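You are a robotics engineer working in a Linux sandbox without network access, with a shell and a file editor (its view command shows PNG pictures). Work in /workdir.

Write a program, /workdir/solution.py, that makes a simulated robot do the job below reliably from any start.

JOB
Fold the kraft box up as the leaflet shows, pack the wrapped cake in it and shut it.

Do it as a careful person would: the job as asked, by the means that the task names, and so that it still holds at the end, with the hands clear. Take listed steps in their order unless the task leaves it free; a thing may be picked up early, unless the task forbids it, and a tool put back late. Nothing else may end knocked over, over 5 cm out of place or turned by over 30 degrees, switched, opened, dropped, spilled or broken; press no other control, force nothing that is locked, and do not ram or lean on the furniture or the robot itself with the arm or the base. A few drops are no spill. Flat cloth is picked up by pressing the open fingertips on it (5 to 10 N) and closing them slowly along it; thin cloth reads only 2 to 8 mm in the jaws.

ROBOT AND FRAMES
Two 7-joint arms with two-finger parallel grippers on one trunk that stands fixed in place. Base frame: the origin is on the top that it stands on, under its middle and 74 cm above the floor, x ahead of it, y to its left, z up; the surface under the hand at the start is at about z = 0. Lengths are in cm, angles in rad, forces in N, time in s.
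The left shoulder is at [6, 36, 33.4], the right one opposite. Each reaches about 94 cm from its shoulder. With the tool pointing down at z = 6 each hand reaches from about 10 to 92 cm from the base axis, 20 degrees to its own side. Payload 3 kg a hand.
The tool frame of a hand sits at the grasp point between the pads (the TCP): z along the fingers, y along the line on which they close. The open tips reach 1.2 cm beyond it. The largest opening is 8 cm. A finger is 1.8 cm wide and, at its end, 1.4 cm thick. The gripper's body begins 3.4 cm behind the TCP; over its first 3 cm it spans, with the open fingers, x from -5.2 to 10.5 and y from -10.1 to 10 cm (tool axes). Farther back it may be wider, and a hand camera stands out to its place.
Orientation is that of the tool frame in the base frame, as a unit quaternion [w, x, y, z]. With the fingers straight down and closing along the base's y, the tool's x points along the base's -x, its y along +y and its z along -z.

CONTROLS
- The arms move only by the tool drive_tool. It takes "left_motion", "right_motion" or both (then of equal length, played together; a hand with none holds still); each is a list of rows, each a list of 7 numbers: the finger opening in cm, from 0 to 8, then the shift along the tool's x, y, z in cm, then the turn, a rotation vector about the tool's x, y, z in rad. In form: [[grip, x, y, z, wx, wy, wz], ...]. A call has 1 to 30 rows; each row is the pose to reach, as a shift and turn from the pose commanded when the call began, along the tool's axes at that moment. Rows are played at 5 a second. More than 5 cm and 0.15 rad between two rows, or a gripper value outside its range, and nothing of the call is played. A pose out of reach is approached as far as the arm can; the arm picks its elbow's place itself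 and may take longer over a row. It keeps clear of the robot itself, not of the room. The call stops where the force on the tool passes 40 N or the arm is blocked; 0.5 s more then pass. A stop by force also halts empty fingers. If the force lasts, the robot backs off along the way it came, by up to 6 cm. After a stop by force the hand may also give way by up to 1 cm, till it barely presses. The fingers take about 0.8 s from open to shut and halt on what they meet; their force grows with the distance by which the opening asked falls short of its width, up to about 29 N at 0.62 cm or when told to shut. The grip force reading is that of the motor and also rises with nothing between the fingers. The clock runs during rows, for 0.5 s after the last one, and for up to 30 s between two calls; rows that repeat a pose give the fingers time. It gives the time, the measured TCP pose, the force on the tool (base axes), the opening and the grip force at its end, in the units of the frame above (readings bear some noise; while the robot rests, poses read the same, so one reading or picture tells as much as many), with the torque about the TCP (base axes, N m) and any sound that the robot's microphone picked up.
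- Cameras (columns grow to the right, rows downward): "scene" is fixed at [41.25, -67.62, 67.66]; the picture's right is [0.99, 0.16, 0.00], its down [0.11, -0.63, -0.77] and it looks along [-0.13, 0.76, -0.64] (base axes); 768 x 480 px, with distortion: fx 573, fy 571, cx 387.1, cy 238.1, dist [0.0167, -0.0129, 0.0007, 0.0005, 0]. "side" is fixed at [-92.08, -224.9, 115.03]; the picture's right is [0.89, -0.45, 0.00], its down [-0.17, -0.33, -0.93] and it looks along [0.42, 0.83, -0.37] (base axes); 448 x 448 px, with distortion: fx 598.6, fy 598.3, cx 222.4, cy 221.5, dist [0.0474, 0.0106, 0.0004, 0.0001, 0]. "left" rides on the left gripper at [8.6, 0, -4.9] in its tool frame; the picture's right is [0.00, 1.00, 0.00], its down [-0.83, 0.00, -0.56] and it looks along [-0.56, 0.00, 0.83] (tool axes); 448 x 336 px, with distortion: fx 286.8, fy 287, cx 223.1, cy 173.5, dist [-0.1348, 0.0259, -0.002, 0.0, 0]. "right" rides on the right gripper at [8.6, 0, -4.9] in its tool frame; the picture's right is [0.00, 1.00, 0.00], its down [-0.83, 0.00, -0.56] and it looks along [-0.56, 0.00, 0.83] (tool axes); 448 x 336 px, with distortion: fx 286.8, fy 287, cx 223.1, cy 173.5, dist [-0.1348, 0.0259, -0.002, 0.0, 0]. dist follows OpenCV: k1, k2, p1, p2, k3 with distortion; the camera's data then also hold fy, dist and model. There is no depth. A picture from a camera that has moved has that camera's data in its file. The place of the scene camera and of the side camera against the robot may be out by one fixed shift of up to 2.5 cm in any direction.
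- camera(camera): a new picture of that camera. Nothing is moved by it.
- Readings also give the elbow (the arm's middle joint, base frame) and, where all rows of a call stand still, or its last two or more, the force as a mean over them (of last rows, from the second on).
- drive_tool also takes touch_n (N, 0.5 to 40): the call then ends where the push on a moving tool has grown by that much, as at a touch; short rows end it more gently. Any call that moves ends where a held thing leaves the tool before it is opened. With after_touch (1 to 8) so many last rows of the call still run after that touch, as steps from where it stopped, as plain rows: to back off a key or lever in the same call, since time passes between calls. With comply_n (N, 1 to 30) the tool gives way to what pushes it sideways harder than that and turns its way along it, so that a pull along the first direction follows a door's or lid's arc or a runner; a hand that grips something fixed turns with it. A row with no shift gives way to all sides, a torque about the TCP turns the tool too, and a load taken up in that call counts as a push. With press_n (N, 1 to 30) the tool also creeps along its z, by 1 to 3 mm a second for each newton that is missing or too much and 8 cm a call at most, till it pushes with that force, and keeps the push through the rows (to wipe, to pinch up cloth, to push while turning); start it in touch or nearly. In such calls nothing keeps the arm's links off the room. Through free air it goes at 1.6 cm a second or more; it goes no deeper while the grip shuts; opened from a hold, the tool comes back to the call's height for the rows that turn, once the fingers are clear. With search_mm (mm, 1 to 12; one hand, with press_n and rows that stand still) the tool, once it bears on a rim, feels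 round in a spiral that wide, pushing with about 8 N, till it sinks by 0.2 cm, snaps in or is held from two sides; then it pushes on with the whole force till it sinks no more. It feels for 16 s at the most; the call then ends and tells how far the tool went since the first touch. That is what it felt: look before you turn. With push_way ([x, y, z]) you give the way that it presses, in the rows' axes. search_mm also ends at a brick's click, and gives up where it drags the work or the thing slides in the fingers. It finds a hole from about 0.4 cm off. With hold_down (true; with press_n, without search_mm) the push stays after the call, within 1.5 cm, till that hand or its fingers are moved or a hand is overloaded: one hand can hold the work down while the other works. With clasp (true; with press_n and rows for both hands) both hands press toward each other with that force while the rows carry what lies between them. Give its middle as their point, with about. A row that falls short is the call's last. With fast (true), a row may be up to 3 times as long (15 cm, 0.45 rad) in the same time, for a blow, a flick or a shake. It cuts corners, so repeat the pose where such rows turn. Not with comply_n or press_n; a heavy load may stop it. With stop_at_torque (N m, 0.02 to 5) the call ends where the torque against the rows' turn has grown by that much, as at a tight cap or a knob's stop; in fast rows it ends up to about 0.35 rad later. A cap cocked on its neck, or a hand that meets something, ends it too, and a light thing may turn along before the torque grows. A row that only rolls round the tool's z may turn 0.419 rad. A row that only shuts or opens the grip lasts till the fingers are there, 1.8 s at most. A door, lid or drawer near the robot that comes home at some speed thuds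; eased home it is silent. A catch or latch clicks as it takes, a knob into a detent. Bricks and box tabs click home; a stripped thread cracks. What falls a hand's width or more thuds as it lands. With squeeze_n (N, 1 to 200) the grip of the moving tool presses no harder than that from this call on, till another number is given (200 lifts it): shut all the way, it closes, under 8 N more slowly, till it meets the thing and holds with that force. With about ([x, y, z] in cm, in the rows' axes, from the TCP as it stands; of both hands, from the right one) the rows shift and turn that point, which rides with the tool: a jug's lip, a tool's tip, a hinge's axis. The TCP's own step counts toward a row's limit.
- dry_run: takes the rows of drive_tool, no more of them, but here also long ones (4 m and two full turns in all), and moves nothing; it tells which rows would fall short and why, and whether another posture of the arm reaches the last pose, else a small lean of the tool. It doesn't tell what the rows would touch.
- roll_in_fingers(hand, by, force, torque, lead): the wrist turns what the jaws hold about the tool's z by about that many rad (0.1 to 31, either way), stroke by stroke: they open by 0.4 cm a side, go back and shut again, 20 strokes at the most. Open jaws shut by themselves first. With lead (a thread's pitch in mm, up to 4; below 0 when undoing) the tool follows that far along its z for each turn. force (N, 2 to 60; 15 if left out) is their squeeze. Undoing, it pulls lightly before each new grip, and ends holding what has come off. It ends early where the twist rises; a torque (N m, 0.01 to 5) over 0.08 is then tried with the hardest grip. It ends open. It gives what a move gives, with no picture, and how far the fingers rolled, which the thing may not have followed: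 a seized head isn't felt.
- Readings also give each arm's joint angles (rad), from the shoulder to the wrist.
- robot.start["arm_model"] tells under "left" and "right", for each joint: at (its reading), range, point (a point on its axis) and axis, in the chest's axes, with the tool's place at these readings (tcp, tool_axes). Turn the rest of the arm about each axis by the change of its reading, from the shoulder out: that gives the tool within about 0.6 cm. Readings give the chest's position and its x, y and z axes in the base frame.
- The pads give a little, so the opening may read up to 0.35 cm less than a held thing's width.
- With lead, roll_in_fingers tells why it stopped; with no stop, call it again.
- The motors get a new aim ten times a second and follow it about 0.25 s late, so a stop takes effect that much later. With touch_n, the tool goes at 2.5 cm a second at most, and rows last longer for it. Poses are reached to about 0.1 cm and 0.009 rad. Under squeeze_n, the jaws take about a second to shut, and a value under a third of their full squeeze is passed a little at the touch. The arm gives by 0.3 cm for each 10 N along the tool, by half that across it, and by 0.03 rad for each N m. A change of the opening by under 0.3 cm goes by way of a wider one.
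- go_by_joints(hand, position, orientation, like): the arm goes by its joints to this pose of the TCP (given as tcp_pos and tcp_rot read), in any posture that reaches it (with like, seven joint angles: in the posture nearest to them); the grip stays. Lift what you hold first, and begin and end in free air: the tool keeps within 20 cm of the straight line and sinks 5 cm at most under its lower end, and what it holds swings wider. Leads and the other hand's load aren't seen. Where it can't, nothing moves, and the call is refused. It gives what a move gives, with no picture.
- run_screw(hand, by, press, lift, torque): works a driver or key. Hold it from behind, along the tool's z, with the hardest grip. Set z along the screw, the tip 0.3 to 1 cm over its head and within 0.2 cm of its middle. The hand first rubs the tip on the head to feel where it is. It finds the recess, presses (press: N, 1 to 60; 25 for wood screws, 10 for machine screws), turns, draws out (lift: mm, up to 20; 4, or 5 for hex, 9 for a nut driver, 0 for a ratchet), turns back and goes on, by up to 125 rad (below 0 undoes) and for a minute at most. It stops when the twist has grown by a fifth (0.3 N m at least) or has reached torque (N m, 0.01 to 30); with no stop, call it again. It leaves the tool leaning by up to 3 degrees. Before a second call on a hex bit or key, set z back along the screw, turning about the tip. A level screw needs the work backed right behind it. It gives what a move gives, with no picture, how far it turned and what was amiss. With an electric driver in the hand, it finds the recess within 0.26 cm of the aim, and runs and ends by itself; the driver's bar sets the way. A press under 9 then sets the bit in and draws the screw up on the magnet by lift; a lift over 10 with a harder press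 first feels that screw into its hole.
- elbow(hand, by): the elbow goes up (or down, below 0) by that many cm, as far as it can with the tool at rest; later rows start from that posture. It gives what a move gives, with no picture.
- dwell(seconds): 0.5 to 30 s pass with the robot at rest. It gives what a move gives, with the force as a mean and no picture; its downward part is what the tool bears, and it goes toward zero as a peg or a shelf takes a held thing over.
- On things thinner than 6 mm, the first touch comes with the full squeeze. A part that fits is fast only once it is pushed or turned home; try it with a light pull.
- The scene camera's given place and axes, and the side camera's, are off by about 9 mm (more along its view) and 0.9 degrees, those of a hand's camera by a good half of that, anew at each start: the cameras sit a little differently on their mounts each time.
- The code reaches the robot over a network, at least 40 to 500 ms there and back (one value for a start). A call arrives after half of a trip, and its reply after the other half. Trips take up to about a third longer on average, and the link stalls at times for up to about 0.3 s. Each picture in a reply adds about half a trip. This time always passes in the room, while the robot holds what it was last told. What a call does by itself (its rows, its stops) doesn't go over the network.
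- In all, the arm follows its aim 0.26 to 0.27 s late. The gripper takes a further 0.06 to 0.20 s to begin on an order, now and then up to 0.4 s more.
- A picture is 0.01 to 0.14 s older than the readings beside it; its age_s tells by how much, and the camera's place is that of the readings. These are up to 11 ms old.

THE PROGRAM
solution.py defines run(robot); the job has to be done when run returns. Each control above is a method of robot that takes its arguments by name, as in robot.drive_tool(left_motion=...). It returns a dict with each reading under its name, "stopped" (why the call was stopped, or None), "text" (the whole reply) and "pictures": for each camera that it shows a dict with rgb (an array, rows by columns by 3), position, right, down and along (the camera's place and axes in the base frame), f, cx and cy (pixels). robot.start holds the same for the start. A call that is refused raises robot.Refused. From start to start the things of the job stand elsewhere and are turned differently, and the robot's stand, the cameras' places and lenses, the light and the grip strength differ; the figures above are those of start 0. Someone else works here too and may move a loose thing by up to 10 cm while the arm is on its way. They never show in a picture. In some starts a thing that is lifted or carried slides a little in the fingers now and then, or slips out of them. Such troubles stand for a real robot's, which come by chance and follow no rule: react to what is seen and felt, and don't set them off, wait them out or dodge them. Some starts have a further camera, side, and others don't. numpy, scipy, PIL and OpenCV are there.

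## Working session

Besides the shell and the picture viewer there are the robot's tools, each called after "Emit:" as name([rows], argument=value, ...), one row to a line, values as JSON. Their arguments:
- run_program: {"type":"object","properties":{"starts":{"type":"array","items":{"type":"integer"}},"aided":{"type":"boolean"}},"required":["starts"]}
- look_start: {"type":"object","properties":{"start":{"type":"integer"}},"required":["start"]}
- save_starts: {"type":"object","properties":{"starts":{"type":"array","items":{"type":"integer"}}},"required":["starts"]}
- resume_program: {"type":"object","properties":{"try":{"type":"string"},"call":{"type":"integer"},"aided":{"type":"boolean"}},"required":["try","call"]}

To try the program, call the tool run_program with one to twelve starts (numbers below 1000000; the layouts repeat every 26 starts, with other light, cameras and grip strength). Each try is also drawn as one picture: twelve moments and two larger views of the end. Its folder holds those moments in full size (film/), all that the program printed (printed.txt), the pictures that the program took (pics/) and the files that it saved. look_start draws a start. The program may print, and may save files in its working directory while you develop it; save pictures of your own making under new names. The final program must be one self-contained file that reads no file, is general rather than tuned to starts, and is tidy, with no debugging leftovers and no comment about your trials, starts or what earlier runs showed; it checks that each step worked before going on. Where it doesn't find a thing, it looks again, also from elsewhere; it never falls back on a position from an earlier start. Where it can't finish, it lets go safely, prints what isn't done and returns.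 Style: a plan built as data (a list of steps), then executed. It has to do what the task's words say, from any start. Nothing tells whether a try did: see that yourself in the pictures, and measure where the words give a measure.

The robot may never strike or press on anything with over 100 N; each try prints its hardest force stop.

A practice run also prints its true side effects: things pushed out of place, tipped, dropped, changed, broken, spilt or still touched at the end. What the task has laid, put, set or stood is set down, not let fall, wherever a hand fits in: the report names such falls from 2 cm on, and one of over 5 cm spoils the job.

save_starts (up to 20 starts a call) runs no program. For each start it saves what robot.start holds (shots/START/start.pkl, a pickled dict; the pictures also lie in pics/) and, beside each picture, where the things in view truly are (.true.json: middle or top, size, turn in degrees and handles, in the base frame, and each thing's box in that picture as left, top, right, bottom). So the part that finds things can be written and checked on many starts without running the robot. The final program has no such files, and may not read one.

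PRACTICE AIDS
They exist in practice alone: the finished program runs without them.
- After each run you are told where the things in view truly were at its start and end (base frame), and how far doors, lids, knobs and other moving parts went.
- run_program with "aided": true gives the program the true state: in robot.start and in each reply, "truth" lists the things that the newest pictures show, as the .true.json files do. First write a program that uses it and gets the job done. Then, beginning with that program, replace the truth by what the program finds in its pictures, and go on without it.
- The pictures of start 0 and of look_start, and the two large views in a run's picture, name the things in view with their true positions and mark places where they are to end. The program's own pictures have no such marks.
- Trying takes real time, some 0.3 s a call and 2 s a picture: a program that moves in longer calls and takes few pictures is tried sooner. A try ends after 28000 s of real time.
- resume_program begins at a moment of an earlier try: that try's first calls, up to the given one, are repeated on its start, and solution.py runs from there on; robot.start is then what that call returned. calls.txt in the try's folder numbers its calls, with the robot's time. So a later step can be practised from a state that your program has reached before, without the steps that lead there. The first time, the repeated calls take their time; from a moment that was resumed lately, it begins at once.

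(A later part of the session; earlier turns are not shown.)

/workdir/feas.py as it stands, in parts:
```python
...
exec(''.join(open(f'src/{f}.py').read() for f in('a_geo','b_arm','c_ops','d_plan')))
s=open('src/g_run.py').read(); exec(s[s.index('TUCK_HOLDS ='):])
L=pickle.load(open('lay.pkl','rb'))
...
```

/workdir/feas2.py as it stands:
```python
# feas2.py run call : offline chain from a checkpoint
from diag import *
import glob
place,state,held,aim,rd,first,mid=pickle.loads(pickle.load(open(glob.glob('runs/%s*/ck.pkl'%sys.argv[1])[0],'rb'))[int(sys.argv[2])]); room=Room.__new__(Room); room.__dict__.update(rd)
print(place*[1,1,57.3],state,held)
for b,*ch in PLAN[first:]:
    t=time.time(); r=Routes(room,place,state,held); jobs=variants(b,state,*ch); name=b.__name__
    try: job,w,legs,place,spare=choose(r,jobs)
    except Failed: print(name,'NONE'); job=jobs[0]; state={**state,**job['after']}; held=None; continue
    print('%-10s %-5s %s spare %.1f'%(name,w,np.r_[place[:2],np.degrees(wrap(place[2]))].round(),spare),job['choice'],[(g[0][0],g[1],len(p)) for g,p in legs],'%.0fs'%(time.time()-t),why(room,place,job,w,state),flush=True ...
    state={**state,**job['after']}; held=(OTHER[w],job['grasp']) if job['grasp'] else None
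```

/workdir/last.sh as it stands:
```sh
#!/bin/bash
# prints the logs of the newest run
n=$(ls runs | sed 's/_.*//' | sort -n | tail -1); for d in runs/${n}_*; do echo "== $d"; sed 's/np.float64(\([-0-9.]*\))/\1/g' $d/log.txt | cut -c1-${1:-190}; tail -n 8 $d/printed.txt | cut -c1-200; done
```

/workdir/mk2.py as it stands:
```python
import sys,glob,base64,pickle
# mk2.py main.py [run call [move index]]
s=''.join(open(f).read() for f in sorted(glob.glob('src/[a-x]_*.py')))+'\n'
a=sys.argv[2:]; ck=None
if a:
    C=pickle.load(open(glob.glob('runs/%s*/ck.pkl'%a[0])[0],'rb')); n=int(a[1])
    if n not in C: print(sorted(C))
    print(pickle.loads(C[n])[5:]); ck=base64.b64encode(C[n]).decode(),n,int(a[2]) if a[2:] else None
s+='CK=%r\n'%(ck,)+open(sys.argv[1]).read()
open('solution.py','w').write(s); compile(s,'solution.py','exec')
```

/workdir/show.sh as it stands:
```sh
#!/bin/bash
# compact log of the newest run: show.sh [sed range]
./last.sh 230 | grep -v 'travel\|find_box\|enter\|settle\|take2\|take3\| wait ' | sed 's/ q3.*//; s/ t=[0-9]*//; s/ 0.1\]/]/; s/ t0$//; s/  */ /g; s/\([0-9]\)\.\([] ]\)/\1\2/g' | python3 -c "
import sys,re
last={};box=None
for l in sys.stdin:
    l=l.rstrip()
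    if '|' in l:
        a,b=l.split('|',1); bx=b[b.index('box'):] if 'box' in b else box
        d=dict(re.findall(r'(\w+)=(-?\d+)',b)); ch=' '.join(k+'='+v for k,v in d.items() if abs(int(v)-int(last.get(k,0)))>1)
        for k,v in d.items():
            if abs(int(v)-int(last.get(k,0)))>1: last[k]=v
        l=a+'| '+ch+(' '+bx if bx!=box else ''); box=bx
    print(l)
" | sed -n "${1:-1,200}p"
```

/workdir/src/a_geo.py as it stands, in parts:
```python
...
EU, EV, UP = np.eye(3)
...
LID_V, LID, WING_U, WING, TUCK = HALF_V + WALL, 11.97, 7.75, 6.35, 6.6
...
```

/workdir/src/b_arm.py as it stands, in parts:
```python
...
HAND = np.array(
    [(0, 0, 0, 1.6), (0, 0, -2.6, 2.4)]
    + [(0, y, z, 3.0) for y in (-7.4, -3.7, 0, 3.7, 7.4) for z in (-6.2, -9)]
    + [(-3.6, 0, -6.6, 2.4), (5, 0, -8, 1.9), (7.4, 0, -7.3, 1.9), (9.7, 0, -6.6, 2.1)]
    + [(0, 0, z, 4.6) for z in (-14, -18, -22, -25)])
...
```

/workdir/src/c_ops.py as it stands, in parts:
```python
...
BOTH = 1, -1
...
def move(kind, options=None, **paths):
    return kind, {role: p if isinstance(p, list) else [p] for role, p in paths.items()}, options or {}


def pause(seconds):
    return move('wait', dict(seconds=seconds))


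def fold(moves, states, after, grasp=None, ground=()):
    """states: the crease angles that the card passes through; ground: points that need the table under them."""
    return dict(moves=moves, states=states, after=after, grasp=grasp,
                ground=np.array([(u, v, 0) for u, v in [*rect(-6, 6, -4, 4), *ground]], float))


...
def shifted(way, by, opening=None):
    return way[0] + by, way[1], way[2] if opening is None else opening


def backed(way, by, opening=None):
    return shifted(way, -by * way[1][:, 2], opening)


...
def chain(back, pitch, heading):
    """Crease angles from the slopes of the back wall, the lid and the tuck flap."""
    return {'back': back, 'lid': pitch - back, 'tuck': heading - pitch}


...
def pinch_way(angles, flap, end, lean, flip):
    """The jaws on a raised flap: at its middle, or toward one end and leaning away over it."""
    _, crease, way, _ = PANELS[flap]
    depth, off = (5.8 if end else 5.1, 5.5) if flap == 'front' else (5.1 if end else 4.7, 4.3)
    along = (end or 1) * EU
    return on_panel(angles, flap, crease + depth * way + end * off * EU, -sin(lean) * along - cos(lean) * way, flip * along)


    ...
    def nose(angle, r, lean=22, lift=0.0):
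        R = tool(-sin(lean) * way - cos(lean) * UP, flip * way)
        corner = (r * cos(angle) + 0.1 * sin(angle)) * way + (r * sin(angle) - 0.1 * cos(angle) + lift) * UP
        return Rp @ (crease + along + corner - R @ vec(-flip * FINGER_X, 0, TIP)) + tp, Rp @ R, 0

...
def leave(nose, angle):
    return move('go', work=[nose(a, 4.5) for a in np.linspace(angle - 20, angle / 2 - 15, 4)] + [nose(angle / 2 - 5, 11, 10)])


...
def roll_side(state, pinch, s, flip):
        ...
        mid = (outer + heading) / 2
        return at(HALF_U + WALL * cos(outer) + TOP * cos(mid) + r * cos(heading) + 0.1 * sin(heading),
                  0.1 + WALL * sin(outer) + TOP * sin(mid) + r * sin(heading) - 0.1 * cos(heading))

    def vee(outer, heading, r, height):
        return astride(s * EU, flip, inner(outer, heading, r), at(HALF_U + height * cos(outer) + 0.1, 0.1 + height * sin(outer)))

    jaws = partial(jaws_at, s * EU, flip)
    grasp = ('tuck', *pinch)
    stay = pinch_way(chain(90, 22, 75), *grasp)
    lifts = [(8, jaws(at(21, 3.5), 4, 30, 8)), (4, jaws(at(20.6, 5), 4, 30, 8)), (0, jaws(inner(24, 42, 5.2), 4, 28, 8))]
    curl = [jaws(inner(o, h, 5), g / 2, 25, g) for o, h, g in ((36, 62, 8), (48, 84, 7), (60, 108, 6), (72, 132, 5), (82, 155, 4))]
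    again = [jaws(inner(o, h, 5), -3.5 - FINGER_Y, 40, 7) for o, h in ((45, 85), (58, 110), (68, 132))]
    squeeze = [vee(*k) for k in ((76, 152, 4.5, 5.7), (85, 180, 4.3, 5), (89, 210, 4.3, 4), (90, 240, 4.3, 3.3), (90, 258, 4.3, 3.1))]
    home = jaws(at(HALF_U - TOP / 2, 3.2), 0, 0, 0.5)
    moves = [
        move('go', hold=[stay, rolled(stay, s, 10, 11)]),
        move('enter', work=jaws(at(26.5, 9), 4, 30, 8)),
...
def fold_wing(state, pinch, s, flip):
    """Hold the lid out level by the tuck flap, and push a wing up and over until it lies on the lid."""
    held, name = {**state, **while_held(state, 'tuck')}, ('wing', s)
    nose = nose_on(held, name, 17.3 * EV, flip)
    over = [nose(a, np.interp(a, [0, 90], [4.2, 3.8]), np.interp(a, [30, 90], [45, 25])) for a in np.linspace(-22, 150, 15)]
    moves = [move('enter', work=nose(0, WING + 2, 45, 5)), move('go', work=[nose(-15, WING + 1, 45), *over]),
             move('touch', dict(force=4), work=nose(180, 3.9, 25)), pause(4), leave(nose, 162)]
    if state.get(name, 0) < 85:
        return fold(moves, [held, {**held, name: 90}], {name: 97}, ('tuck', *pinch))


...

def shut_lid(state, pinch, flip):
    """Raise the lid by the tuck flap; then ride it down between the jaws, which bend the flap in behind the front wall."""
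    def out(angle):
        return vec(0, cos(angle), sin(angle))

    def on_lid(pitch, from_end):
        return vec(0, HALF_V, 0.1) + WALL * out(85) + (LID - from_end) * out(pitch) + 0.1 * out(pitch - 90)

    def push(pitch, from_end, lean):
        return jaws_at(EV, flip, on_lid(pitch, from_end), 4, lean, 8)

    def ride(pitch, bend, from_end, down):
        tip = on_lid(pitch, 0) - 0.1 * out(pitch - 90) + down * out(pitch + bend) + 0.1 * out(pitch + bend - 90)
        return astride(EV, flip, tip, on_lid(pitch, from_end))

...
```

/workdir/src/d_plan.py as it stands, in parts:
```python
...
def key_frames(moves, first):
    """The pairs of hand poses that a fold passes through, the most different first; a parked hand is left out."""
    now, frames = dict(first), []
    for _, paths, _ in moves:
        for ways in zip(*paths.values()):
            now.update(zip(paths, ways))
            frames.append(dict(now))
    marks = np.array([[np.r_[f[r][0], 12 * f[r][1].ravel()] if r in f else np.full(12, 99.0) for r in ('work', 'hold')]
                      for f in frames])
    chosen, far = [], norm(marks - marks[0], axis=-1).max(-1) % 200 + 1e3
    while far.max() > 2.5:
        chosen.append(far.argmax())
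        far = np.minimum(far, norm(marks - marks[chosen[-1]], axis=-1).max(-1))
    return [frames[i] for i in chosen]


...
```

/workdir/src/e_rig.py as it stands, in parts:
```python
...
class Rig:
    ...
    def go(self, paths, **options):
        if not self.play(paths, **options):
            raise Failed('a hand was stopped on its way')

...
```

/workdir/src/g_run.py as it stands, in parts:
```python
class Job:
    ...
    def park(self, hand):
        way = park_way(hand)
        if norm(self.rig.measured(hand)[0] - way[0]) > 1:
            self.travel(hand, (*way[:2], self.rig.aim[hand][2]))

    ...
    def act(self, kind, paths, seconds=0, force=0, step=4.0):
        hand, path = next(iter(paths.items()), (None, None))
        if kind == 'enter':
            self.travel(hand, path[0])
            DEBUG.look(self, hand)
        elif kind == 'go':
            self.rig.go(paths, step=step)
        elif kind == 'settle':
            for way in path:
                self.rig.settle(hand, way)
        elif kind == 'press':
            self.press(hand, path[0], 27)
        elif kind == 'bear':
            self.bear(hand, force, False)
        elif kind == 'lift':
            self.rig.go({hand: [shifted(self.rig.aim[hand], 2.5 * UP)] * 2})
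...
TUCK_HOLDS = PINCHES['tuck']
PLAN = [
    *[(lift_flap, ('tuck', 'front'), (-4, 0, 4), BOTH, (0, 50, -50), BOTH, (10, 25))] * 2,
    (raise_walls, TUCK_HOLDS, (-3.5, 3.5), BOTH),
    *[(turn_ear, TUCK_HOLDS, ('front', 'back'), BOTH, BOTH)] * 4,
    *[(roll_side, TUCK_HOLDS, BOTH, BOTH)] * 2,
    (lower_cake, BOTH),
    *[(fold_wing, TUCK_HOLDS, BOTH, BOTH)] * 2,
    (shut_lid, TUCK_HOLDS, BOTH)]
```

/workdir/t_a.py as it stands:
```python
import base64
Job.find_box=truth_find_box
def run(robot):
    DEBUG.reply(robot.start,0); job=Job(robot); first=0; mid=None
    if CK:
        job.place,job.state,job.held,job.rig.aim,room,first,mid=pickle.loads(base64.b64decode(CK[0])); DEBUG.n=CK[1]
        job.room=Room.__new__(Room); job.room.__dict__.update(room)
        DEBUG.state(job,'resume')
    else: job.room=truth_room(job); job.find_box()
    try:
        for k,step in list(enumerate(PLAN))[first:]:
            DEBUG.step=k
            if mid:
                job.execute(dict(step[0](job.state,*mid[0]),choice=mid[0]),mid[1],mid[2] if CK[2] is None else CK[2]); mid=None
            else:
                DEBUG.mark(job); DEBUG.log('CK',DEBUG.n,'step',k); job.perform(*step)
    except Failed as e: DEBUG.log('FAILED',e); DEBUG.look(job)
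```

View /workdir/runs/057_start13/film.png

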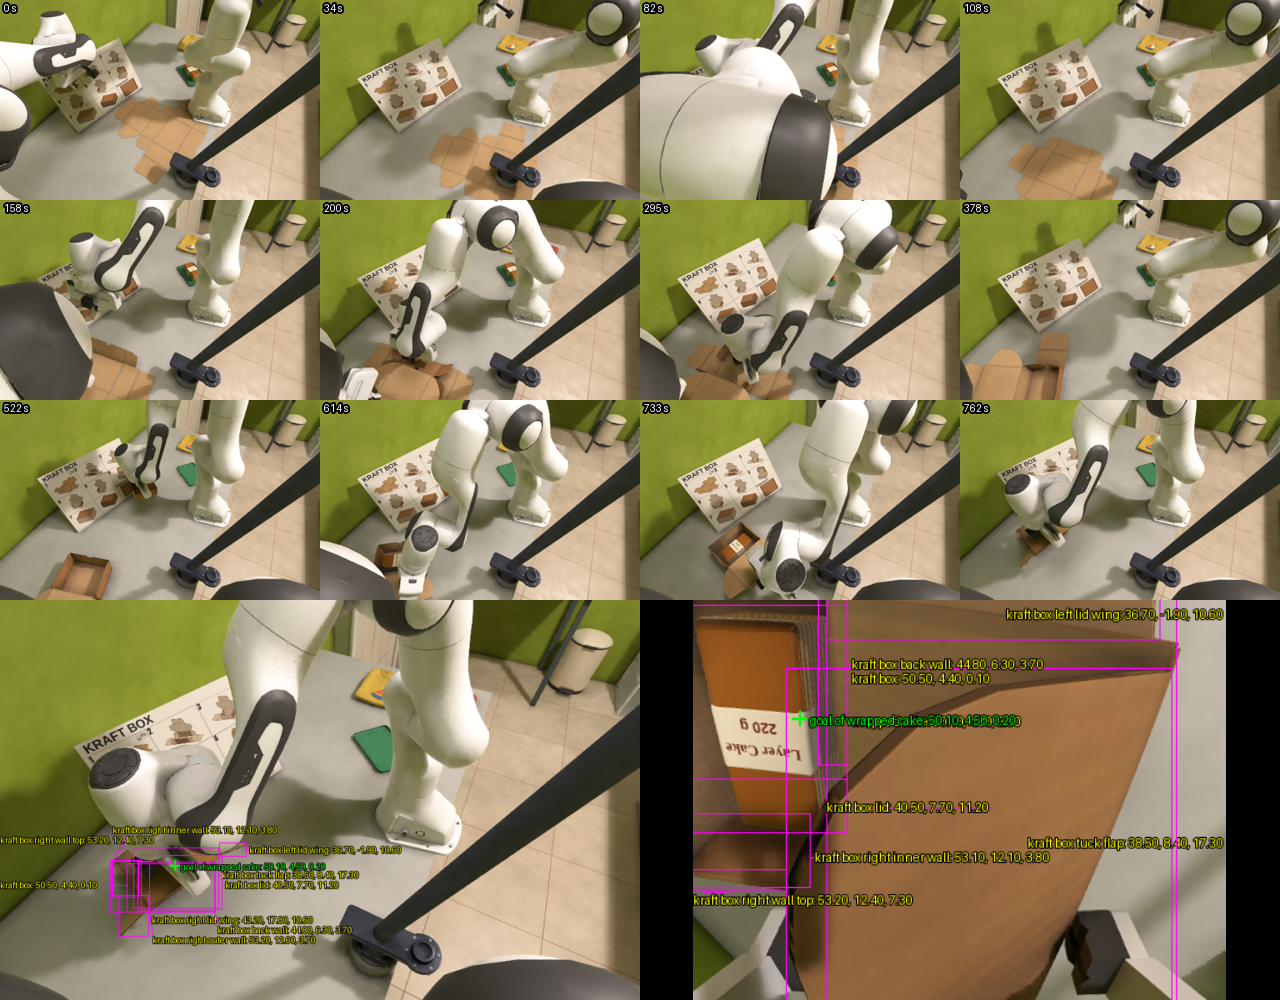

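```bash
cd /workdir && cat > ed.py <<'EOF'
def sub(f,a,b):
    s=open(f).read(); assert s.count(a)==1,(f,a,s.count(a)); open(f,'w').write(s.replace(a,b))
def between(f,a,b,new):
    s=open(f).read(); i=s.index(a); j=s.index(b,i+1) if b else len(s); open(f,'w').write(s[:i]+new+s[j:])
EOF
python3 - <<'EOF'
from ed import *
sub('src/c_ops.py','''np.interp(a, [30, 90], [45, 25])) for a in np.linspace(-22, 150, 15)]
    moves = [move('enter', work=nose(0, WING + 2, 45, 5)), move('go', work=[nose(-15, WING + 1, 45), *over]),''',
'''np.interp(a, [30, 90], [45, 25])) for a in np.linspace(-20, 150, 15)]
    under = [nose(a, r, 45) for a, r in ((-25, WING + 2.5), (-35, WING + 0.7), (-38, 5.3))]
    moves = [move('enter', work=nose(0, WING + 2.5, 45, 4)), move('go', dict(step=2), work=under + over),''')
between('src/c_ops.py','def shut_lid','    def out(angle)','''def shut_lid(state, pinch, role, flip):
    """Raise the lid by the tuck flap; then ride it down between the jaws, which bend the flap in behind the front wall."""
''')
between('src/c_ops.py',"    grasp = ('tuck', *pinch)\n    raised",None,'''    def slowly(*ways):
        return move('go', dict(step=1), **{role: list(ways)})

    grasp = ('tuck', *pinch)
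    raised = [pinch_way(chain(85, pitch, 66 + 0.75 * pitch), *grasp) for pitch in range(10, 91, 10)]
    loose = shifted(raised[-1], 0, 4)
    moves = [
        move('go', dict(step=1.5), hold=raised),
        pause(6),
        move('release', hold=[loose, loose, loose, backed(loose, 6)]),
        *[move('park', hold=[])] * (role == 'work'),
        move('enter', **{role: backed(push(62, 1.2, 40), 7)}),
        slowly(*(push(pitch, 1.2, 40 - (pitch - 62) / 8) for pitch in range(62, 111, 8))),
        slowly(*(ride(*k) for k in ((114, 60, 3.4, 5.2), (120, 78, 4.2, 5.3), (125, 96, 4.6, 5.3), (129, 109, 4.8, 5.3)))),
        pause(3),
        slowly(*(ride(pitch, 109, 4.8, 5.3) for pitch in (135, 141, 146))),
        slowly(ride(153, 107, 5.5, 4.1)),
        slowly(*(push(*k) for k in ((158, 6, -6), (165, 5.5, 0), (172, 4, 0)))),
        move('touch', dict(force=6), **{role: push(184, 3, 0)}),
        pause(8),
        move('go', **{role: shifted(push(180, 3, 0), 9 * UP)})]
    after = {'lid': 95, 'tuck': 85}
    return fold(moves, [state, {**state, 'lid': 5}, {**state, **after}], after, grasp)


def above_table(job):
    ways = [way for _, paths, _ in job['moves'] for path in paths.values() for way in path]
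    return min((p[2] + HAND[2:, :3] @ R[2] - HAND[2:, 3]).min() for p, R, _ in ways) > 0


def variants(build, state, *choices):
    return [dict(job, choice=c) for c in product(*choices) if (job := build(state, *c)) and above_table(job)]
''')
sub('src/d_plan.py','''    for _, paths, _ in moves:
''','''    for kind, paths, _ in moves:
        now = {role: way for role, way in now.items() if kind != 'park' or role not in paths}
''')
sub('src/g_run.py','''        elif kind == 'settle':''','''        elif kind == 'release':
            self.rig.go(paths)
            self.held = None
        elif kind == 'park':
            self.park(hand)
        elif kind == 'settle':''')
sub('src/g_run.py',"(shut_lid, TUCK_HOLDS, BOTH)]","(shut_lid, TUCK_HOLDS, ('hold', 'work'), BOTH)]")
EOF
cat > q9.py <<'EOF'
from feas import *
st={}
for b,*ch in PLAN:
    all_=[j for c in product(*ch) if (j:=b(st,*c))]; v=variants(b,st,*ch); print(b.__name__,len(all_),len(v)); st={**st,**all_[0]['after']}
EOF
python3 q9.py; OMP_NUM_THREADS=1 python3 feas2.py 057 258
```

```text
lift_flap 124 124
lift_flap 68 68
raise_walls 24 24
turn_ear 48 48
turn_ear 36 36
turn_ear 24 24
turn_ear 12 12
roll_side 24 24
roll_side 12 12
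lower_cake 2 2
fold_wing 24 12
fold_wing 12 6
shut_lid 24 24
[35.65       20.23       16.00117858] {'tuck': 66, 'front': 85, 'back': 85, 'lid': -85, ('front ear', 1): 90, ('front ear', -1): 90, ('back ear', -1): 90, ('wing', -1): -19, ('back ear', 1): 90, ('outer', 1): 90, ('top', 1): 90, ('inner', 1): 90, ('outer', -1): 90, ('top', -1): 90, ('inner', -1): 90, 'cake': 1} None
fold_wing  right [42. 16. 36.] spare 2.5 ((1, 25, 1), -1, -1) [('r', ('front', 0, 0, -1), 8), ('l', ('tuck', 1, 25, 1), 1)] 6s {'arms': 2.5, 'hold q4': 2.8, 'work body3': 3.1, 'work body17': 3.2, 'work swing': 3.6}
fold_wing  left  [40. 10. 56.] spare 2.3 ((-1, 25, 1), 1, -1) [('l', ('tuck', 1, 25, 1), 1), ('r', ('front', 0, 0, -1), 7), ('r', ('tuck', -1, 25, 1), 1)] 5s {'hold body18': 2.3, 'arms': 2.5, 'hold swing': 2.7}
shut_lid   right [40. 10. 76.] spare 2.5 ((-1, 25, -1), 'work', -1) [('r', ('tuck', -1, 25, 1), 1), ('r', ('front', 0, 0, -1), 5), ('l', ('tuck', -1, 25, -1), 1)] 5s {'work body18': 2.5, 'hold q4': 3.5}
```

```bash
cd /workdir && python3 mk2.py t_a.py 057 258
```

```text
(10, None)
```

Emit:
resume_program(try="057_start13", call=258, aided=true)

```text
start 13: the program ran to its end; ended at 800 s after 103 calls; force stops 1, the hardest at 42 N; side effects: kraft lid is still touched; picture: runs/058_start13/film.png
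truly, at the start (base frame, cm): kraft box middle [13.1, -14.9, 0.1], turned -96.0 degrees; wrapped cake middle [20.2, -59.1, 2.7], turned -130.0 degrees; kraft box inside top [13.5, -14.9, 0.2], turned -96.0 degrees; box leaflet middle [57.1, -17.8, 13.3], turned -106.0 degrees; kraft box tuck flap middle [41.5, -17.7, 0.1], turned to -0.0 degrees (shut 90.0, open 0.0); kraft box left lid wing middle [33.4, -6.4, 0.1], turned to 0.0 degrees (shut 90.0, open 0.0); kraft box lid middle [32.3, -16.8, 0.1], turned to -0.0 degrees (shut 90.0, open 0.0); red t-shirt middle [9.0, -89.3, 1.1]; kraft box right lid wing middle [31.3, -27.2, 0.1], turned to 0.0 degrees (shut 90.0, open 0.0); kraft box left back ear middle [23.7, -4.8, 0.1], turned to 0.0 degrees (shut 90.0, open 0.0); kraft box back wall middle [22.7, -15.8, 0.1], turned to -0.0 degrees (shut 90.0, open 0.0); cake tray middle [20.2, -59.1, 0.6], turned -130.0 degrees; yellow t-shirt middle [30.0, -89.3, 1.1]; kraft box right back ear middle [21.4, -26.8, 0.1], turned to 0.0 degrees (shut 90.0, open 0.0)
truly, at the end (base frame, cm): kraft box middle [42.9, 9.7, 0.1], turned 72.0 degrees; wrapped cake middle [43.2, 10.1, 2.5], turned -18.0 degrees; kraft box inside top [42.6, 9.9, 0.2], turned 72.0 degrees; kraft box tuck flap middle [46.3, 8.7, 17.1], turned to 65.2 degrees (shut 90.0, open 0.0); kraft box lid middle [40.2, 10.6, 12.4], turned to 30.4 degrees (shut 90.0, open 0.0); kraft box left lid wing middle [40.2, 2.9, 11.1], turned to 99.2 degrees (shut 90.0, open 0.0); kraft box right lid wing middle [44.7, 16.9, 11.1], turned to 99.2 degrees (shut 90.0, open 0.0); kraft box left wall top middle [40.4, 1.8, 7.3], turned to 88.0 degrees (shut 90.0, open 0.0); kraft box right wall top middle [45.5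, 17.7, 7.3], turned to 79.5 degrees (shut 90.0, open 0.0); kraft box front wall middle [49.0, 7.8, 3.6], turned to 85.7 degrees (shut 90.0, open 0.0); kraft box left front ear middle [43.8, 0.7, 3.7], turned to 89.5 degrees (shut 90.0, open 0.0); kraft box left inner wall middle [40.5, 2.0, 3.8], turned to 91.4 degrees (shut 90.0, open 0.0); kraft box right inner wall middle [45.4, 17.5, 3.8], turned to 99.9 degrees (shut 90.0, open 0.0); kraft box left outer wall middle [40.3, 1.6, 3.7], turned to 89.6 degrees (shut 90.0, open 0.0); kraft box right outer wall middle [45.6, 17.9, 3.7], turned to 89.7 degrees (shut 90.0, open 0.0); kraft box back wall middle [37.2, 11.6, 3.7], turned to 91.1 degrees (shut 90.0, open 0.0)
truly, parts that move: kraft box tuck flap turns from 90 (shut) to 0 (open) degrees: -0 at the start, -0 to 109.9 on the way, 65.2 at the end; kraft box left lid wing turns from 90 (shut) to 0 (open) degrees: 0 at the start, -18.4 to 171.4 on the way, 99.2 at the end; kraft box lid turns from 90 (shut) to 0 (open) degrees: -0 at the start, -82.3 to 60.2 on the way, 30.4 at the end; kraft box right lid wing turns from 90 (shut) to 0 (open) degrees: 0 at the start, -16.6 to 171 on the way, 99.2 at the end; kraft box left back ear turns from 90 (shut) to 0 (open) degrees: 0 at the start, 0 to 89.6 on the way, 89.6 at the end; kraft box back wall turns from 90 (shut) to 0 (open) degrees: -0 at the start, -0 to 91.1 on the way, 91.1 at the end; kraft box right back ear turns from 90 (shut) to 0 (open) degrees: 0 at the start, 0 to 89.6 on the way, 89.6 at the end; kraft box left wall top turns from 90 (shut) to 0 (open) degrees: 88.5 at the start, 88 to 88.5 on the way, 88 at the end
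```

```bash
cd /workdir && ./show.sh
```

```text
== runs/058_start13
258 resume l [-0.3 0.4 15.2] F [1 0 0] g=6.61 | B=85 F=84 lbe=90 lfe=90 li=91 lw=-18 lo=90 lt=88 L=-82 rbe=90 ri=100 ro=90 rt=80 box [35.8, 19.8,] 16.0
CK 258 step 10
== fold_wing right ((1, 25, 1), -1, -1) spare 2.2 [(('right', ('front', 0, 0, -1)), array([42., 18., 36])), (('left', ('tuck', 1, 25, 1)), array([42., 18., 36]))]
263 take1 r [-0 -6.6 5.2] F [0 0 1] g=0.21 |  box [35.8, 19.7,] 16.0
269 slid r [ 0.1 -6 5.2] F [-2 0 8] g=0.21 | F=90 box [41.8, 17.9,] 36.0
276 take1 l [ 4.3 21.4 12.2] F [-1 -1 -1] g=0.18 | rw=-16 T=60 box [41.6, 17.9,] 36.0
281 slid l [ 4.3 20.5 12.6] F [ 0 0 -0] g=0.18 | T=65 box [41.8, 17.6,] 36.0
== fold_wing right ((1, 25, 1), -1, -1) spare 2.2 [(('left', ('tuck', 1, 25, 1)), array([42., 18., 36]))]
281 slid l [ 4.3 20.5 12.6] F [ 0 0 -0] g=0.18 | 
285 go r [-5.8 10.5 10.1] F [-1 0 1] g=0.00 | lw=150 box [42.3, 17.8,] 37.0
286 touch r [-5.5 10.6 9.3] F [-0 1 1] g=0.00 | lw=171 box [42.2, 17.8,] 37.0
288 go r [-11.7 10.3 19.4] F [ 1 -0 0] g=0.00 | lw=100
 ALL B=84 F=85 lbe=90 lfe=90 li=91 lw=100 lo=90 lt=88 L=-81 rbe=90 ri=100 rw=-16 ro=90 rt=80 T=65
CK 289 step 11
== fold_wing left ((-1, 25, 1), 1, -1) spare 2.4 [(('left', ('tuck', 1, 25, 1)), array([42., 18., 36])), (('right', ('front', 0, 0, -1)), array([40., 10., 56])), (('right', ('tuck', -1, 25, 1)), array([40., 10., 56]))]
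289 slid l [ 4.3 20.5 12.6] F [1 0 0] g=0.18 | 
296 take1 r [-0.1 -6.4 5.3] F [-0 -0 0] g=0.20 | F=85 rfe=90 box [42.1, 17.8,] 37.0
302 slid r [ 0.1 -6.3 5.3] F [ 6 1 11] g=0.18 | F=89 box [40.1, 10.1,] 55.0
309 take1 r [-4.2 21.3 12.2] F [ 1 -0 1] g=0.20 | T=59 box [39.9, 10.1,] 55.0
312 slid r [-4.4 20.6 12.6] F [ 0 0 -0] g=0.19 | T=64 box [40.0, 10.0,] 55.0
== fold_wing left ((-1, 25, 1), 1, -1) spare 2.0 [(('right', ('tuck', -1, 25, 1)), array([40., 10., 55]))]
312 slid r [-4.4 20.6 12.6] F [ 0 0 -0] g=0.19 | 
316 go l [ 5.9 10.6 10.2] F [ 1 -0 1] g=0.00 | F=85 rw=148 box [39.9, 9.7,] 54.0
317 touch l [ 5.6 10.7 9.3] F [ 0 -0 2] g=0.00 | rw=171
319 go l [11.6 9.9 19.2] F [ 0 -0 0] g=0.00 | rw=100
 ALL B=84 F=85 lbe=90 lfe=90 li=91 lw=100 lo=90 lt=88 L=-81 rbe=90 rfe=90 ri=100 rw=100 ro=90 rt=80 T=65
CK 320 step 12
== shut_lid right ((-1, 25, -1), 'work', -1) spare 2.5 [(('right', ('tuck', -1, 25, 1)), array([40., 10., 55])), (('right', ('front', 0, 0, -1)), array([40., 10., 75])), (('left', ('tuck', -1, 25, -1)), array([40., 10., 75]))]
320 slid r [-4.4 20.7 12.6] F [1 0 1] g=0.17 | 
327 take1 r [ 0 -6.3 5.3] F [0 1 0] g=0.24 |  box [39.6, 10.0,] 54.0
333 slid r [-0.1 -6.3 5.2] F [-0 0 8] g=0.20 | F=90 T=56 box [40.3, 10.1,] 74.0
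341 take1 l [-4.2 21.5 12.2] F [ 0 -1 1] g=0.19 | F=86 T=60 box [40.0, 10.0,] 74.0
344 slid l [-4.3 20.6 12.6] F [-0 2 0] g=0.20 | T=65 box [40.4, 9.9,] 74.0
== shut_lid right ((-1, 25, -1), 'work', -1) spare 2.2 [(('left', ('tuck', -1, 25, -1)), array([40., 10., 74]))]
344 slid l [-4.3 20.6 12.6] F [-0 2 0] g=0.20 | 
345 go l [-4.1 3.2 23 ] F [ 1 1 -1] g=0.22 | L=4 T=44 box [40.5, 10.0,] 74.0
347 release l [-6.8 -0.5 26.9] F [-0 0 -0] g=3.98 | L=-21 T=49
348 park l [34.2 18.5 36 ] F [0 0 0] g=3.98 | 
352 go r [-0.1 0.5 20.6] F [-0 -0 0] g=7.98 | L=25
353 go r [-0 -0.9 13.8] F [-0 -1 0] g=6.03 | L=47 T=109
355 go r [ 0 -2.5 11.3] F [ 0 -1 1] g=6.07 | L=60
356 go r [ 0.1 -2.3 10.9] F [-2 1 6] g=6.35 | B=88
357 go r [ 0.5 -4.8 11.3] F [-2 11 33] g=8.00 | B=91 L=57 T=88 box [42.4, 9.9,] 74.0
 !! stopped in row 3 (right hand): the force on the tool passed its limit at 42 N (the readings are from after the stop); the commanded pose is now the measured one
358 touch r [ 0.5 -4.9 11.1] F [1 1 1] g=7.99 | T=97 box [42.9, 9.8,] 72.0
360 go r [ 0.2 -6.1 17.7] F [-0 -0 -0] g=7.99 | L=30 T=65 box [42.9, 9.7,] 72.0
 ALL B=91 F=86 lbe=90 lfe=90 li=91 lw=99 lo=90 lt=88 L=30 rbe=90 rfe=90 ri=100 rw=99 ro=90 rt=80 T=65
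```

```bash
cd /workdir && ls runs/058_start13/pics runs/057_start13/pics runs/058_start13/film | head -80; grep -n "shift cake\| cake \|lifted\|shifted" runs/057_start13/log.txt | cut -c1-100
```

```text
runs/057_start13/pics:
268_scene.json
268_scene.png
275_right.json
275_right.png
288_left.json
288_left.png
293_left.json
293_left.png
299_scene.json
299_scene.png
325_right.json
325_right.png
331_scene.json
331_scene.png
358_left.json
358_left.png
364_scene.json
364_scene.png
394_scene.json
394_scene.png

runs/058_start13/film:
00_496s.png
01_522s.png
02_551s.png
03_584s.png
04_618s.png
05_626s.png
06_662s.png
07_697s.png
08_697s.png
09_778s.png
10_800s.png
11_800s.png

runs/058_start13/pics:
301_scene.json
301_scene.png
328_right.json
328_right.png
334_scene.json
334_scene.png
361_left.json
361_left.png
367_scene.json
367_scene.png
399_right.json
399_right.png
410_scene.json
410_scene.png
7:shift cake 1.35 right (0, -1, 18, 0) [ 36.2        -29.1        -40.00294646]
9:238 cake   r [-36.8 -72.    4.6] F [ 1. -0.  0.] g=5.61 | B=85 lbe=90 lw=-18 lt=88 L=-82 rbe=90 ri
10:239 lifted r [-36.7 -71.9   7.7] F [-0.  1. -2.] g=5.61 | B=85 lbe=90 lw=-18 lt=88 L=-82 rbe=90 r
12:243 shifted r [-11.3 -46.3  10.8] F [ 1.  0. -1.] g=8.00 | B=85 F=84 lbe=90 lfe=90 lw=-18 lt=88 L
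15:250 cake   l [-13.3 -47.6   4.3] F [0. 1. 0.] g=5.61 | F=84 lfe=90 box [35.8, 19.8, 0.1] 16.0 t0 
16:251 lifted l [-13.1 -47.5   7.1] F [ 1. -0. -2.] g=5.61 | F=84 lfe=90 box [35.8, 19.8, 0.1] 16.0 
```

View /workdir/runs/058_start13/film.png

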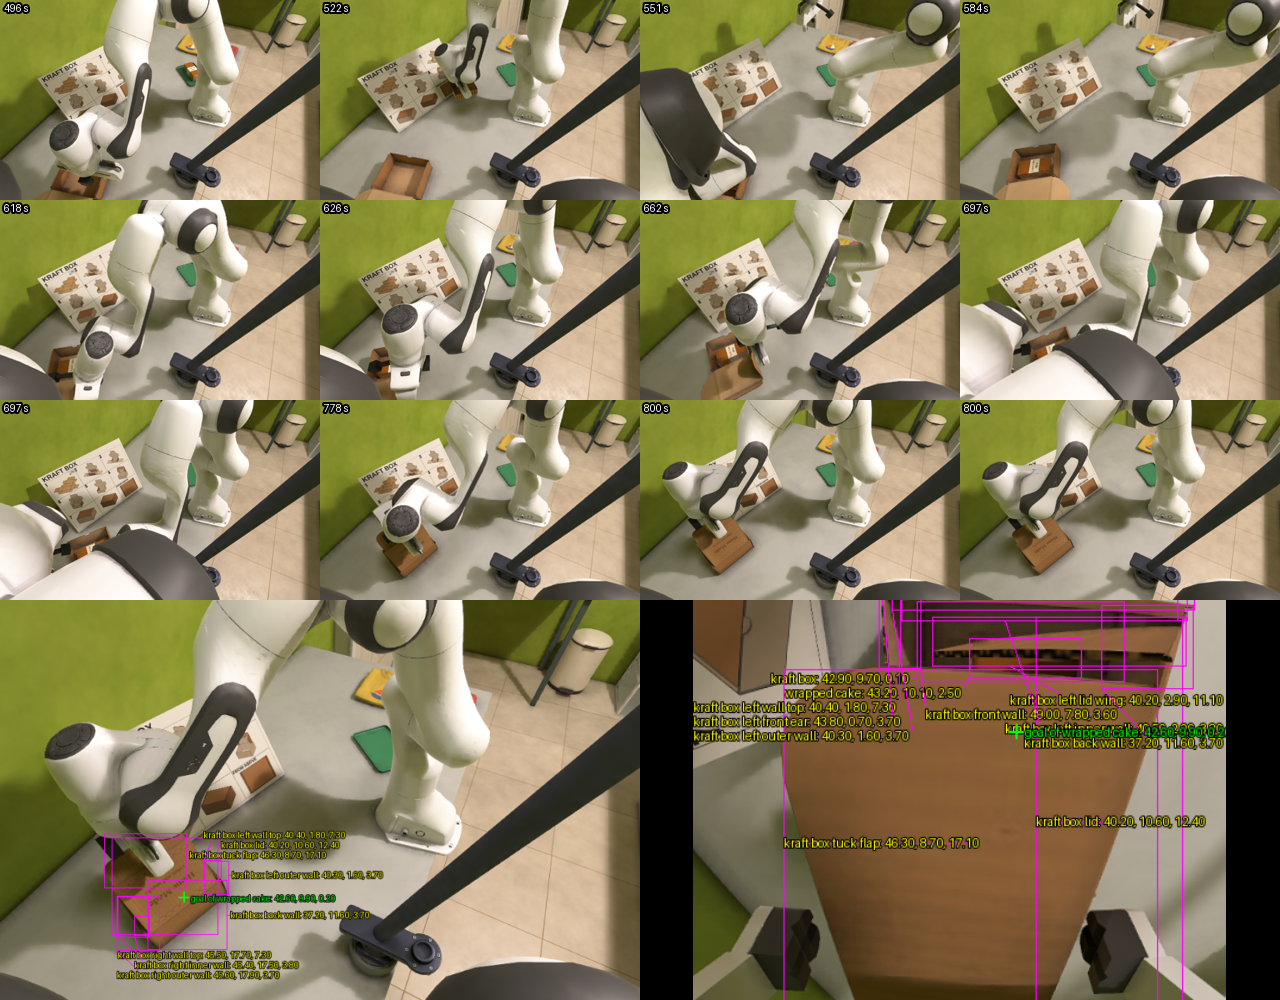

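```bash
cd /workdir && python3 -c "
from PIL import Image
fs=['runs/057_start13/pics/275_right.png','runs/057_start13/pics/288_left.png','runs/057_start13/pics/293_left.png','runs/058_start13/pics/328_right.png','runs/058_start13/pics/361_left.png','runs/058_start13/pics/399_right.png']
S=Image.new('RGB',(448*3,672))
for i,f in enumerate(fs): S.paste(Image.open(f),(448*(i%3),336*(i//3)))
S.save('pics/m1.png')"; cat runs/058_start13/pics/399_right.json
```

```text
{"position": [21.4, 6.53, 29.32], "right": [-0.7383, 0.2119, -0.6404], "down": [-0.117, 0.8948, 0.4308], "along": [0.6642, 0.3931, -0.6358], "f": 286.8, "cx": 223.1, "cy": 173.5, "fy": 287.0, "dist": [-0.1348, 0.0259, -0.002, 0.0, 0], "model": "radial", "age_s": 0.025}
```

View /workdir/pics/m1.png

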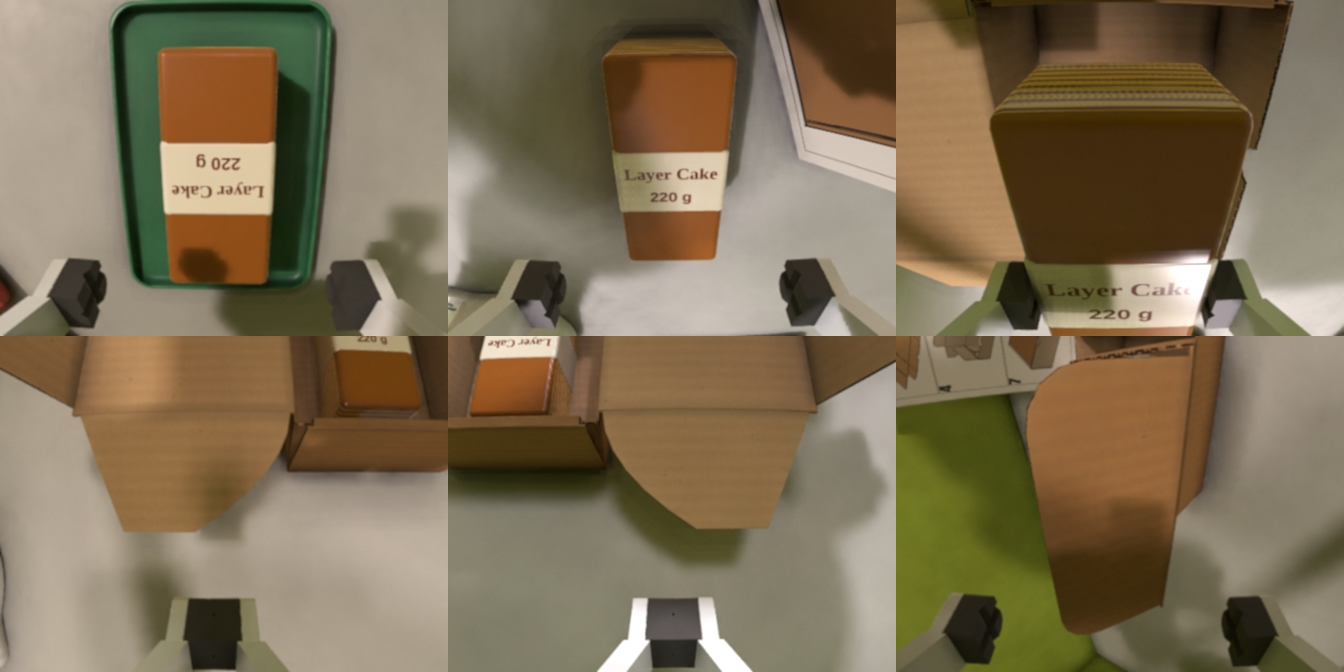

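```bash
cd /workdir && python3 - <<'EOF'
from ed import *
sub('src/c_ops.py',"np.interp(a, [0, 90], [4.2, 3.8]), np.interp(a, [30, 90], [45, 25])) for a in np.linspace(-20, 150, 15)]","4.2, np.interp(a, [30, 90, 160], [45, 25, 19])) for a in np.linspace(-20, 160, 16)]")
sub('src/c_ops.py',"             move('touch', dict(force=4), work=nose(180, 3.9, 25)), pause(4), leave(nose, 162)]","             pause(4), leave(nose, 160)]")
sub('src/c_ops.py',"{name: 97}","{name: 93}")
sub('src/c_ops.py',"push a wing up and over until it lies on the lid.","push a wing so far over that it springs back to square.")
sub('src/c_ops.py',"backed(push(62, 1.2, 40), 7)","backed(push(54, 1.2, 45), 7)")
sub('src/c_ops.py',"push(pitch, 1.2, 40 - (pitch - 62) / 8) for pitch in range(62, 111, 8)","push(pitch, 1.2, 45 - (pitch - 54) / 5) for pitch in range(54, 111, 8)")
EOF
python3 mk2.py t_a.py 058 281
```

```text
(10, (((1, 25, 1), -1, -1), 'right', 0))
```

Emit:
resume_program(try="058_start13", call=281, aided=true)

```text
start 13: the program ran to its end; ended at 766 s after 65 calls; force stops 0; side effects: kraft flap is still touched; picture: runs/059_start13/film.png
truly, at the start (base frame, cm): kraft box middle [13.1, -14.9, 0.1], turned -96.0 degrees; wrapped cake middle [20.2, -59.1, 2.7], turned -130.0 degrees; kraft box inside top [13.5, -14.9, 0.2], turned -96.0 degrees; box leaflet middle [57.1, -17.8, 13.3], turned -106.0 degrees; kraft box tuck flap middle [41.5, -17.7, 0.1], turned to -0.0 degrees (shut 90.0, open 0.0); kraft box left lid wing middle [33.4, -6.4, 0.1], turned to 0.0 degrees (shut 90.0, open 0.0); kraft box lid middle [32.3, -16.8, 0.1], turned to -0.0 degrees (shut 90.0, open 0.0); red t-shirt middle [9.0, -89.3, 1.1]; kraft box right lid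 wing middle [31.3, -27.2, 0.1], turned to 0.0 degrees (shut 90.0, open 0.0); kraft box left back ear middle [23.7, -4.8, 0.1], turned to 0.0 degrees (shut 90.0, open 0.0); kraft box back wall middle [22.7, -15.8, 0.1], turned to -0.0 degrees (shut 90.0, open 0.0); cake tray middle [20.2, -59.1, 0.6], turned -130.0 degrees; yellow t-shirt middle [30.0, -89.3, 1.1]; kraft box right back ear middle [21.4, -26.8, 0.1], turned to 0.0 degrees (shut 90.0, open 0.0)
truly, at the end (base frame, cm): kraft box middle [48.1, 34.7, 0.1], turned 165.0 degrees; wrapped cake middle [47.4, 34.2, 2.5], turned 75.0 degrees; kraft box inside top [48.0, 34.3, 0.2], turned 165.0 degrees; kraft box tuck flap middle [44.1, 19.7, 17.4], turned to 58.9 degrees (shut 90.0, open 0.0); kraft box lid middle [45.3, 24.2, 10.7], turned to -56.2 degrees (shut 90.0, open 0.0); kraft box right lid wing middle [38.3, 27.6, 13.0], turned to 91.6 degrees (shut 90.0, open 0.0); kraft box left lid wing middle [53.2, 23.6, 13.0], turned to 90.5 degrees (shut 90.0, open 0.0); kraft box back wall middle [46.6, 28.9, 3.7], turned to 91.0 degrees (shut 90.0, open 0.0); kraft box right wall top middle [40.1, 36.9, 7.3], turned to 79.5 degrees (shut 90.0, open 0.0); kraft box right back ear middle [39.2, 33.7, 3.5], turned to 89.6 degrees (shut 90.0, open 0.0); kraft box left wall top middle [56.2, 32.6, 7.3], turned to 88.0 degrees (shut 90.0, open 0.0); kraft box right inner wall middle [40.3, 36.8, 3.8], turned to 99.8 degrees (shut 90.0, open 0.0); kraft box right outer wall middle [39.8, 36.9, 3.7], turned to 89.7 degrees (shut 90.0, open 0.0); kraft box left inner wall middle [56.0, 32.6, 3.8], turned to 91.4 degrees (shut 90.0, open 0.0); kraft box left front ear middle [57.2, 36.1, 3.7], turned to 89.5 degrees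 (shut 90.0, open 0.0); kraft box front wall middle [49.8, 40.9, 3.6], turned to 85.8 degrees (shut 90.0, open 0.0)
truly, parts that move: kraft box tuck flap turns from 90 (shut) to 0 (open) degrees: -0 at the start, -0 to 108.2 on the way, 58.9 at the end; kraft box left lid wing turns from 90 (shut) to 0 (open) degrees: 0 at the start, -18.4 to 157.6 on the way, 90.5 at the end; kraft box lid turns from 90 (shut) to 0 (open) degrees: -0 at the start, -101.6 to 3 on the way, -56.2 at the end; kraft box right lid wing turns from 90 (shut) to 0 (open) degrees: 0 at the start, -16.6 to 159 on the way, 91.6 at the end; kraft box left back ear turns from 90 (shut) to 0 (open) degrees: 0 at the start, 0 to 89.6 on the way, 89.6 at the end; kraft box back wall turns from 90 (shut) to 0 (open) degrees: -0 at the start, -0 to 91.1 on the way, 91 at the end; kraft box right back ear turns from 90 (shut) to 0 (open) degrees: 0 at the start, 0 to 89.6 on the way, 89.6 at the end; kraft box left wall top turns from 90 (shut) to 0 (open) degrees: 88.5 at the start, 88 to 88.5 on the way, 88 at the end
```

```bash
cd /workdir && ./show.sh
```

```text
== runs/059_start13
281 resume l [ 4.3 20.5 12.6] F [0 0 0] g=0.21 | B=84 F=85 lbe=90 li=91 lw=-18 lo=90 lt=88 L=-82 rbe=90 rfe=90 ri=100 rw=-16 rt=80 box [41.8, 17.6,] 36.0
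285 go r [-5.1 10.5 10 ] F [ 0 -1 -0] g=0.00 | lfe=90 lw=158 T=65 box [42.3, 17.8,] 37.0
287 go r [-12 10.1 19.1] F [-0 -0 0] g=0.00 | lw=91
 ALL B=84 F=85 lbe=90 lfe=90 li=91 lw=91 lo=90 lt=88 L=-82 rbe=90 rfe=90 ri=100 rw=-16 rt=80 T=65
CK 288 step 11
== fold_wing left ((-1, 25, -1), 1, -1) spare 1.6 [(('left', ('tuck', 1, 25, 1)), array([42., 18., 36])), (('right', ('front', 0, 0, -1)), array([ 42., 14., 166])), (('right', ('tuck', -1, 25, -1)), array([ 42., 14., 166]))]
288 slid l [ 4.4 20.5 12.5] F [1 0 0] g=0.21 | 
295 take1 r [-0.1 -6.4 5.2] F [ 0 0 -0] g=0.19 |  box [42.0, 17.9,] 37.0
299 slid r [ 0.1 -6.2 5.2] F [ 1 -0 2] g=0.18 | F=90 box [41.7, 13.9,] 166.0
306 take1 r [-4.3 21.4 12.3] F [-0 0 -0] g=0.19 | T=59 box [41.7, 13.6,] 166.0
311 slid r [-4.3 20.7 12.5] F [ 0 -0 -0] g=0.15 | T=65 box [41.8, 13.9,] 166.0
== fold_wing left ((-1, 25, -1), 1, -1) spare 1.6 [(('right', ('tuck', -1, 25, -1)), array([ 42., 14., 166]))]
311 slid r [-4.3 20.7 12.5] F [ 0 -0 -0] g=0.15 | 
315 go l [ 5.1 10.6 9.9] F [ 1 -0 1] g=0.01 | rw=159 ro=90 box [42.1, 13.8,] 165.0
317 go l [11.6 10.1 19 ] F [-0 -0 -0] g=0.01 | rw=92
 ALL B=84 F=86 lbe=90 lfe=90 li=91 lw=91 lo=90 lt=88 L=-81 rbe=90 rfe=90 ri=100 rw=92 ro=90 rt=80 T=65
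CK 318 step 12
== shut_lid right ((0, 0, 1), 'hold', 1) spare 4.6 [(('right', ('tuck', -1, 25, -1)), array([ 42., 14., 166])), (('left', ('tuck', 0, 0, 1)), array([ 42., 14., 166]))]
318 slid r [-4.3 20.7 12.5] F [ 0 -0 -0] g=0.17 | 
325 take1 l [-0 21.3 11.8] F [ 1 -0 0] g=0.19 | T=60 box [42.1, 13.5,] 165.0
330 slid l [-0 20.5 12.3] F [-0 1 -0] g=0.17 | T=65 box [42.3, 13.9,] 165.0
331 go l [-0.1 3.5 22.8] F [-0 0 -0] g=0.17 | L=3 T=44
333 release l [-0 -0.6 27.2] F [-0 -1 1] g=4.00 | F=86 L=-22 T=49
337 go l [-0 0.6 20.6] F [0 1 2] g=7.99 | B=91 L=-33 T=57 box [45.0, 22.4,] 164.0
338 go l [ 0.1 -0.8 13.7] F [-0 0 2] g=6.09 | L=-68 T=108 box [46.0, 27.5,] 165.0
340 go l [ 0.1 -2.4 11.2] F [1 0 0] g=6.10 | L=-83 T=89 box [46.9, 30.4,] 165.0
341 go l [ 0.1 -2.1 10.6] F [0 1 1] g=5.97 | L=-85 T=74 box [47.3, 31.4,] 165.0
342 go l [ 0.1 -5.1 9.6] F [-0 1 0] g=7.98 | L=-93 T=69 box [47.9, 33.6,] 165.0
343 touch l [ 0.1 -6 7.9] F [0 1 3] g=7.99 | L=-102 T=79 box [48.0, 34.2,] 165.0
345 go l [ 0.1 -6.3 17.4] F [-0 0 0] g=7.97 | L=-56 T=59 box [48.1, 34.7,] 165.0
 ALL B=91 F=86 lbe=90 lfe=90 li=91 lw=90 lo=90 lt=88 L=-56 rbe=90 rfe=90 ri=100 rw=92 ro=90 rt=80 T=59
```

```bash
cd /workdir && ls runs/059_start13/film runs/059_start13/pics; python3 -c "
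from PIL import Image
import glob
fs=sorted(glob.glob('runs/059_start13/film/*.png'))[-6:-2]+sorted(glob.glob('runs/059_start13/pics/*left.png'))[-1:]
S=Image.new('RGB',(1400,900))
for i,f in enumerate(fs): im=Image.open(f); im.thumbnail((700,440)); S.paste(im,(700*(i%2),300*(i//2)))
S.save('pics/m1.png')"
```

```text
runs/059_start13/film:
00_552s.png
01_584s.png
02_616s.png
03_616s.png
04_617s.png
05_651s.png
06_685s.png
07_692s.png
08_731s.png
09_731s.png
10_765s.png
11_766s.png

runs/059_start13/pics:
330_right.json
330_right.png
335_scene.json
335_scene.png
362_left.json
362_left.png
367_scene.json
367_scene.png
386_left.json
386_left.png
396_scene.json
396_scene.png
```

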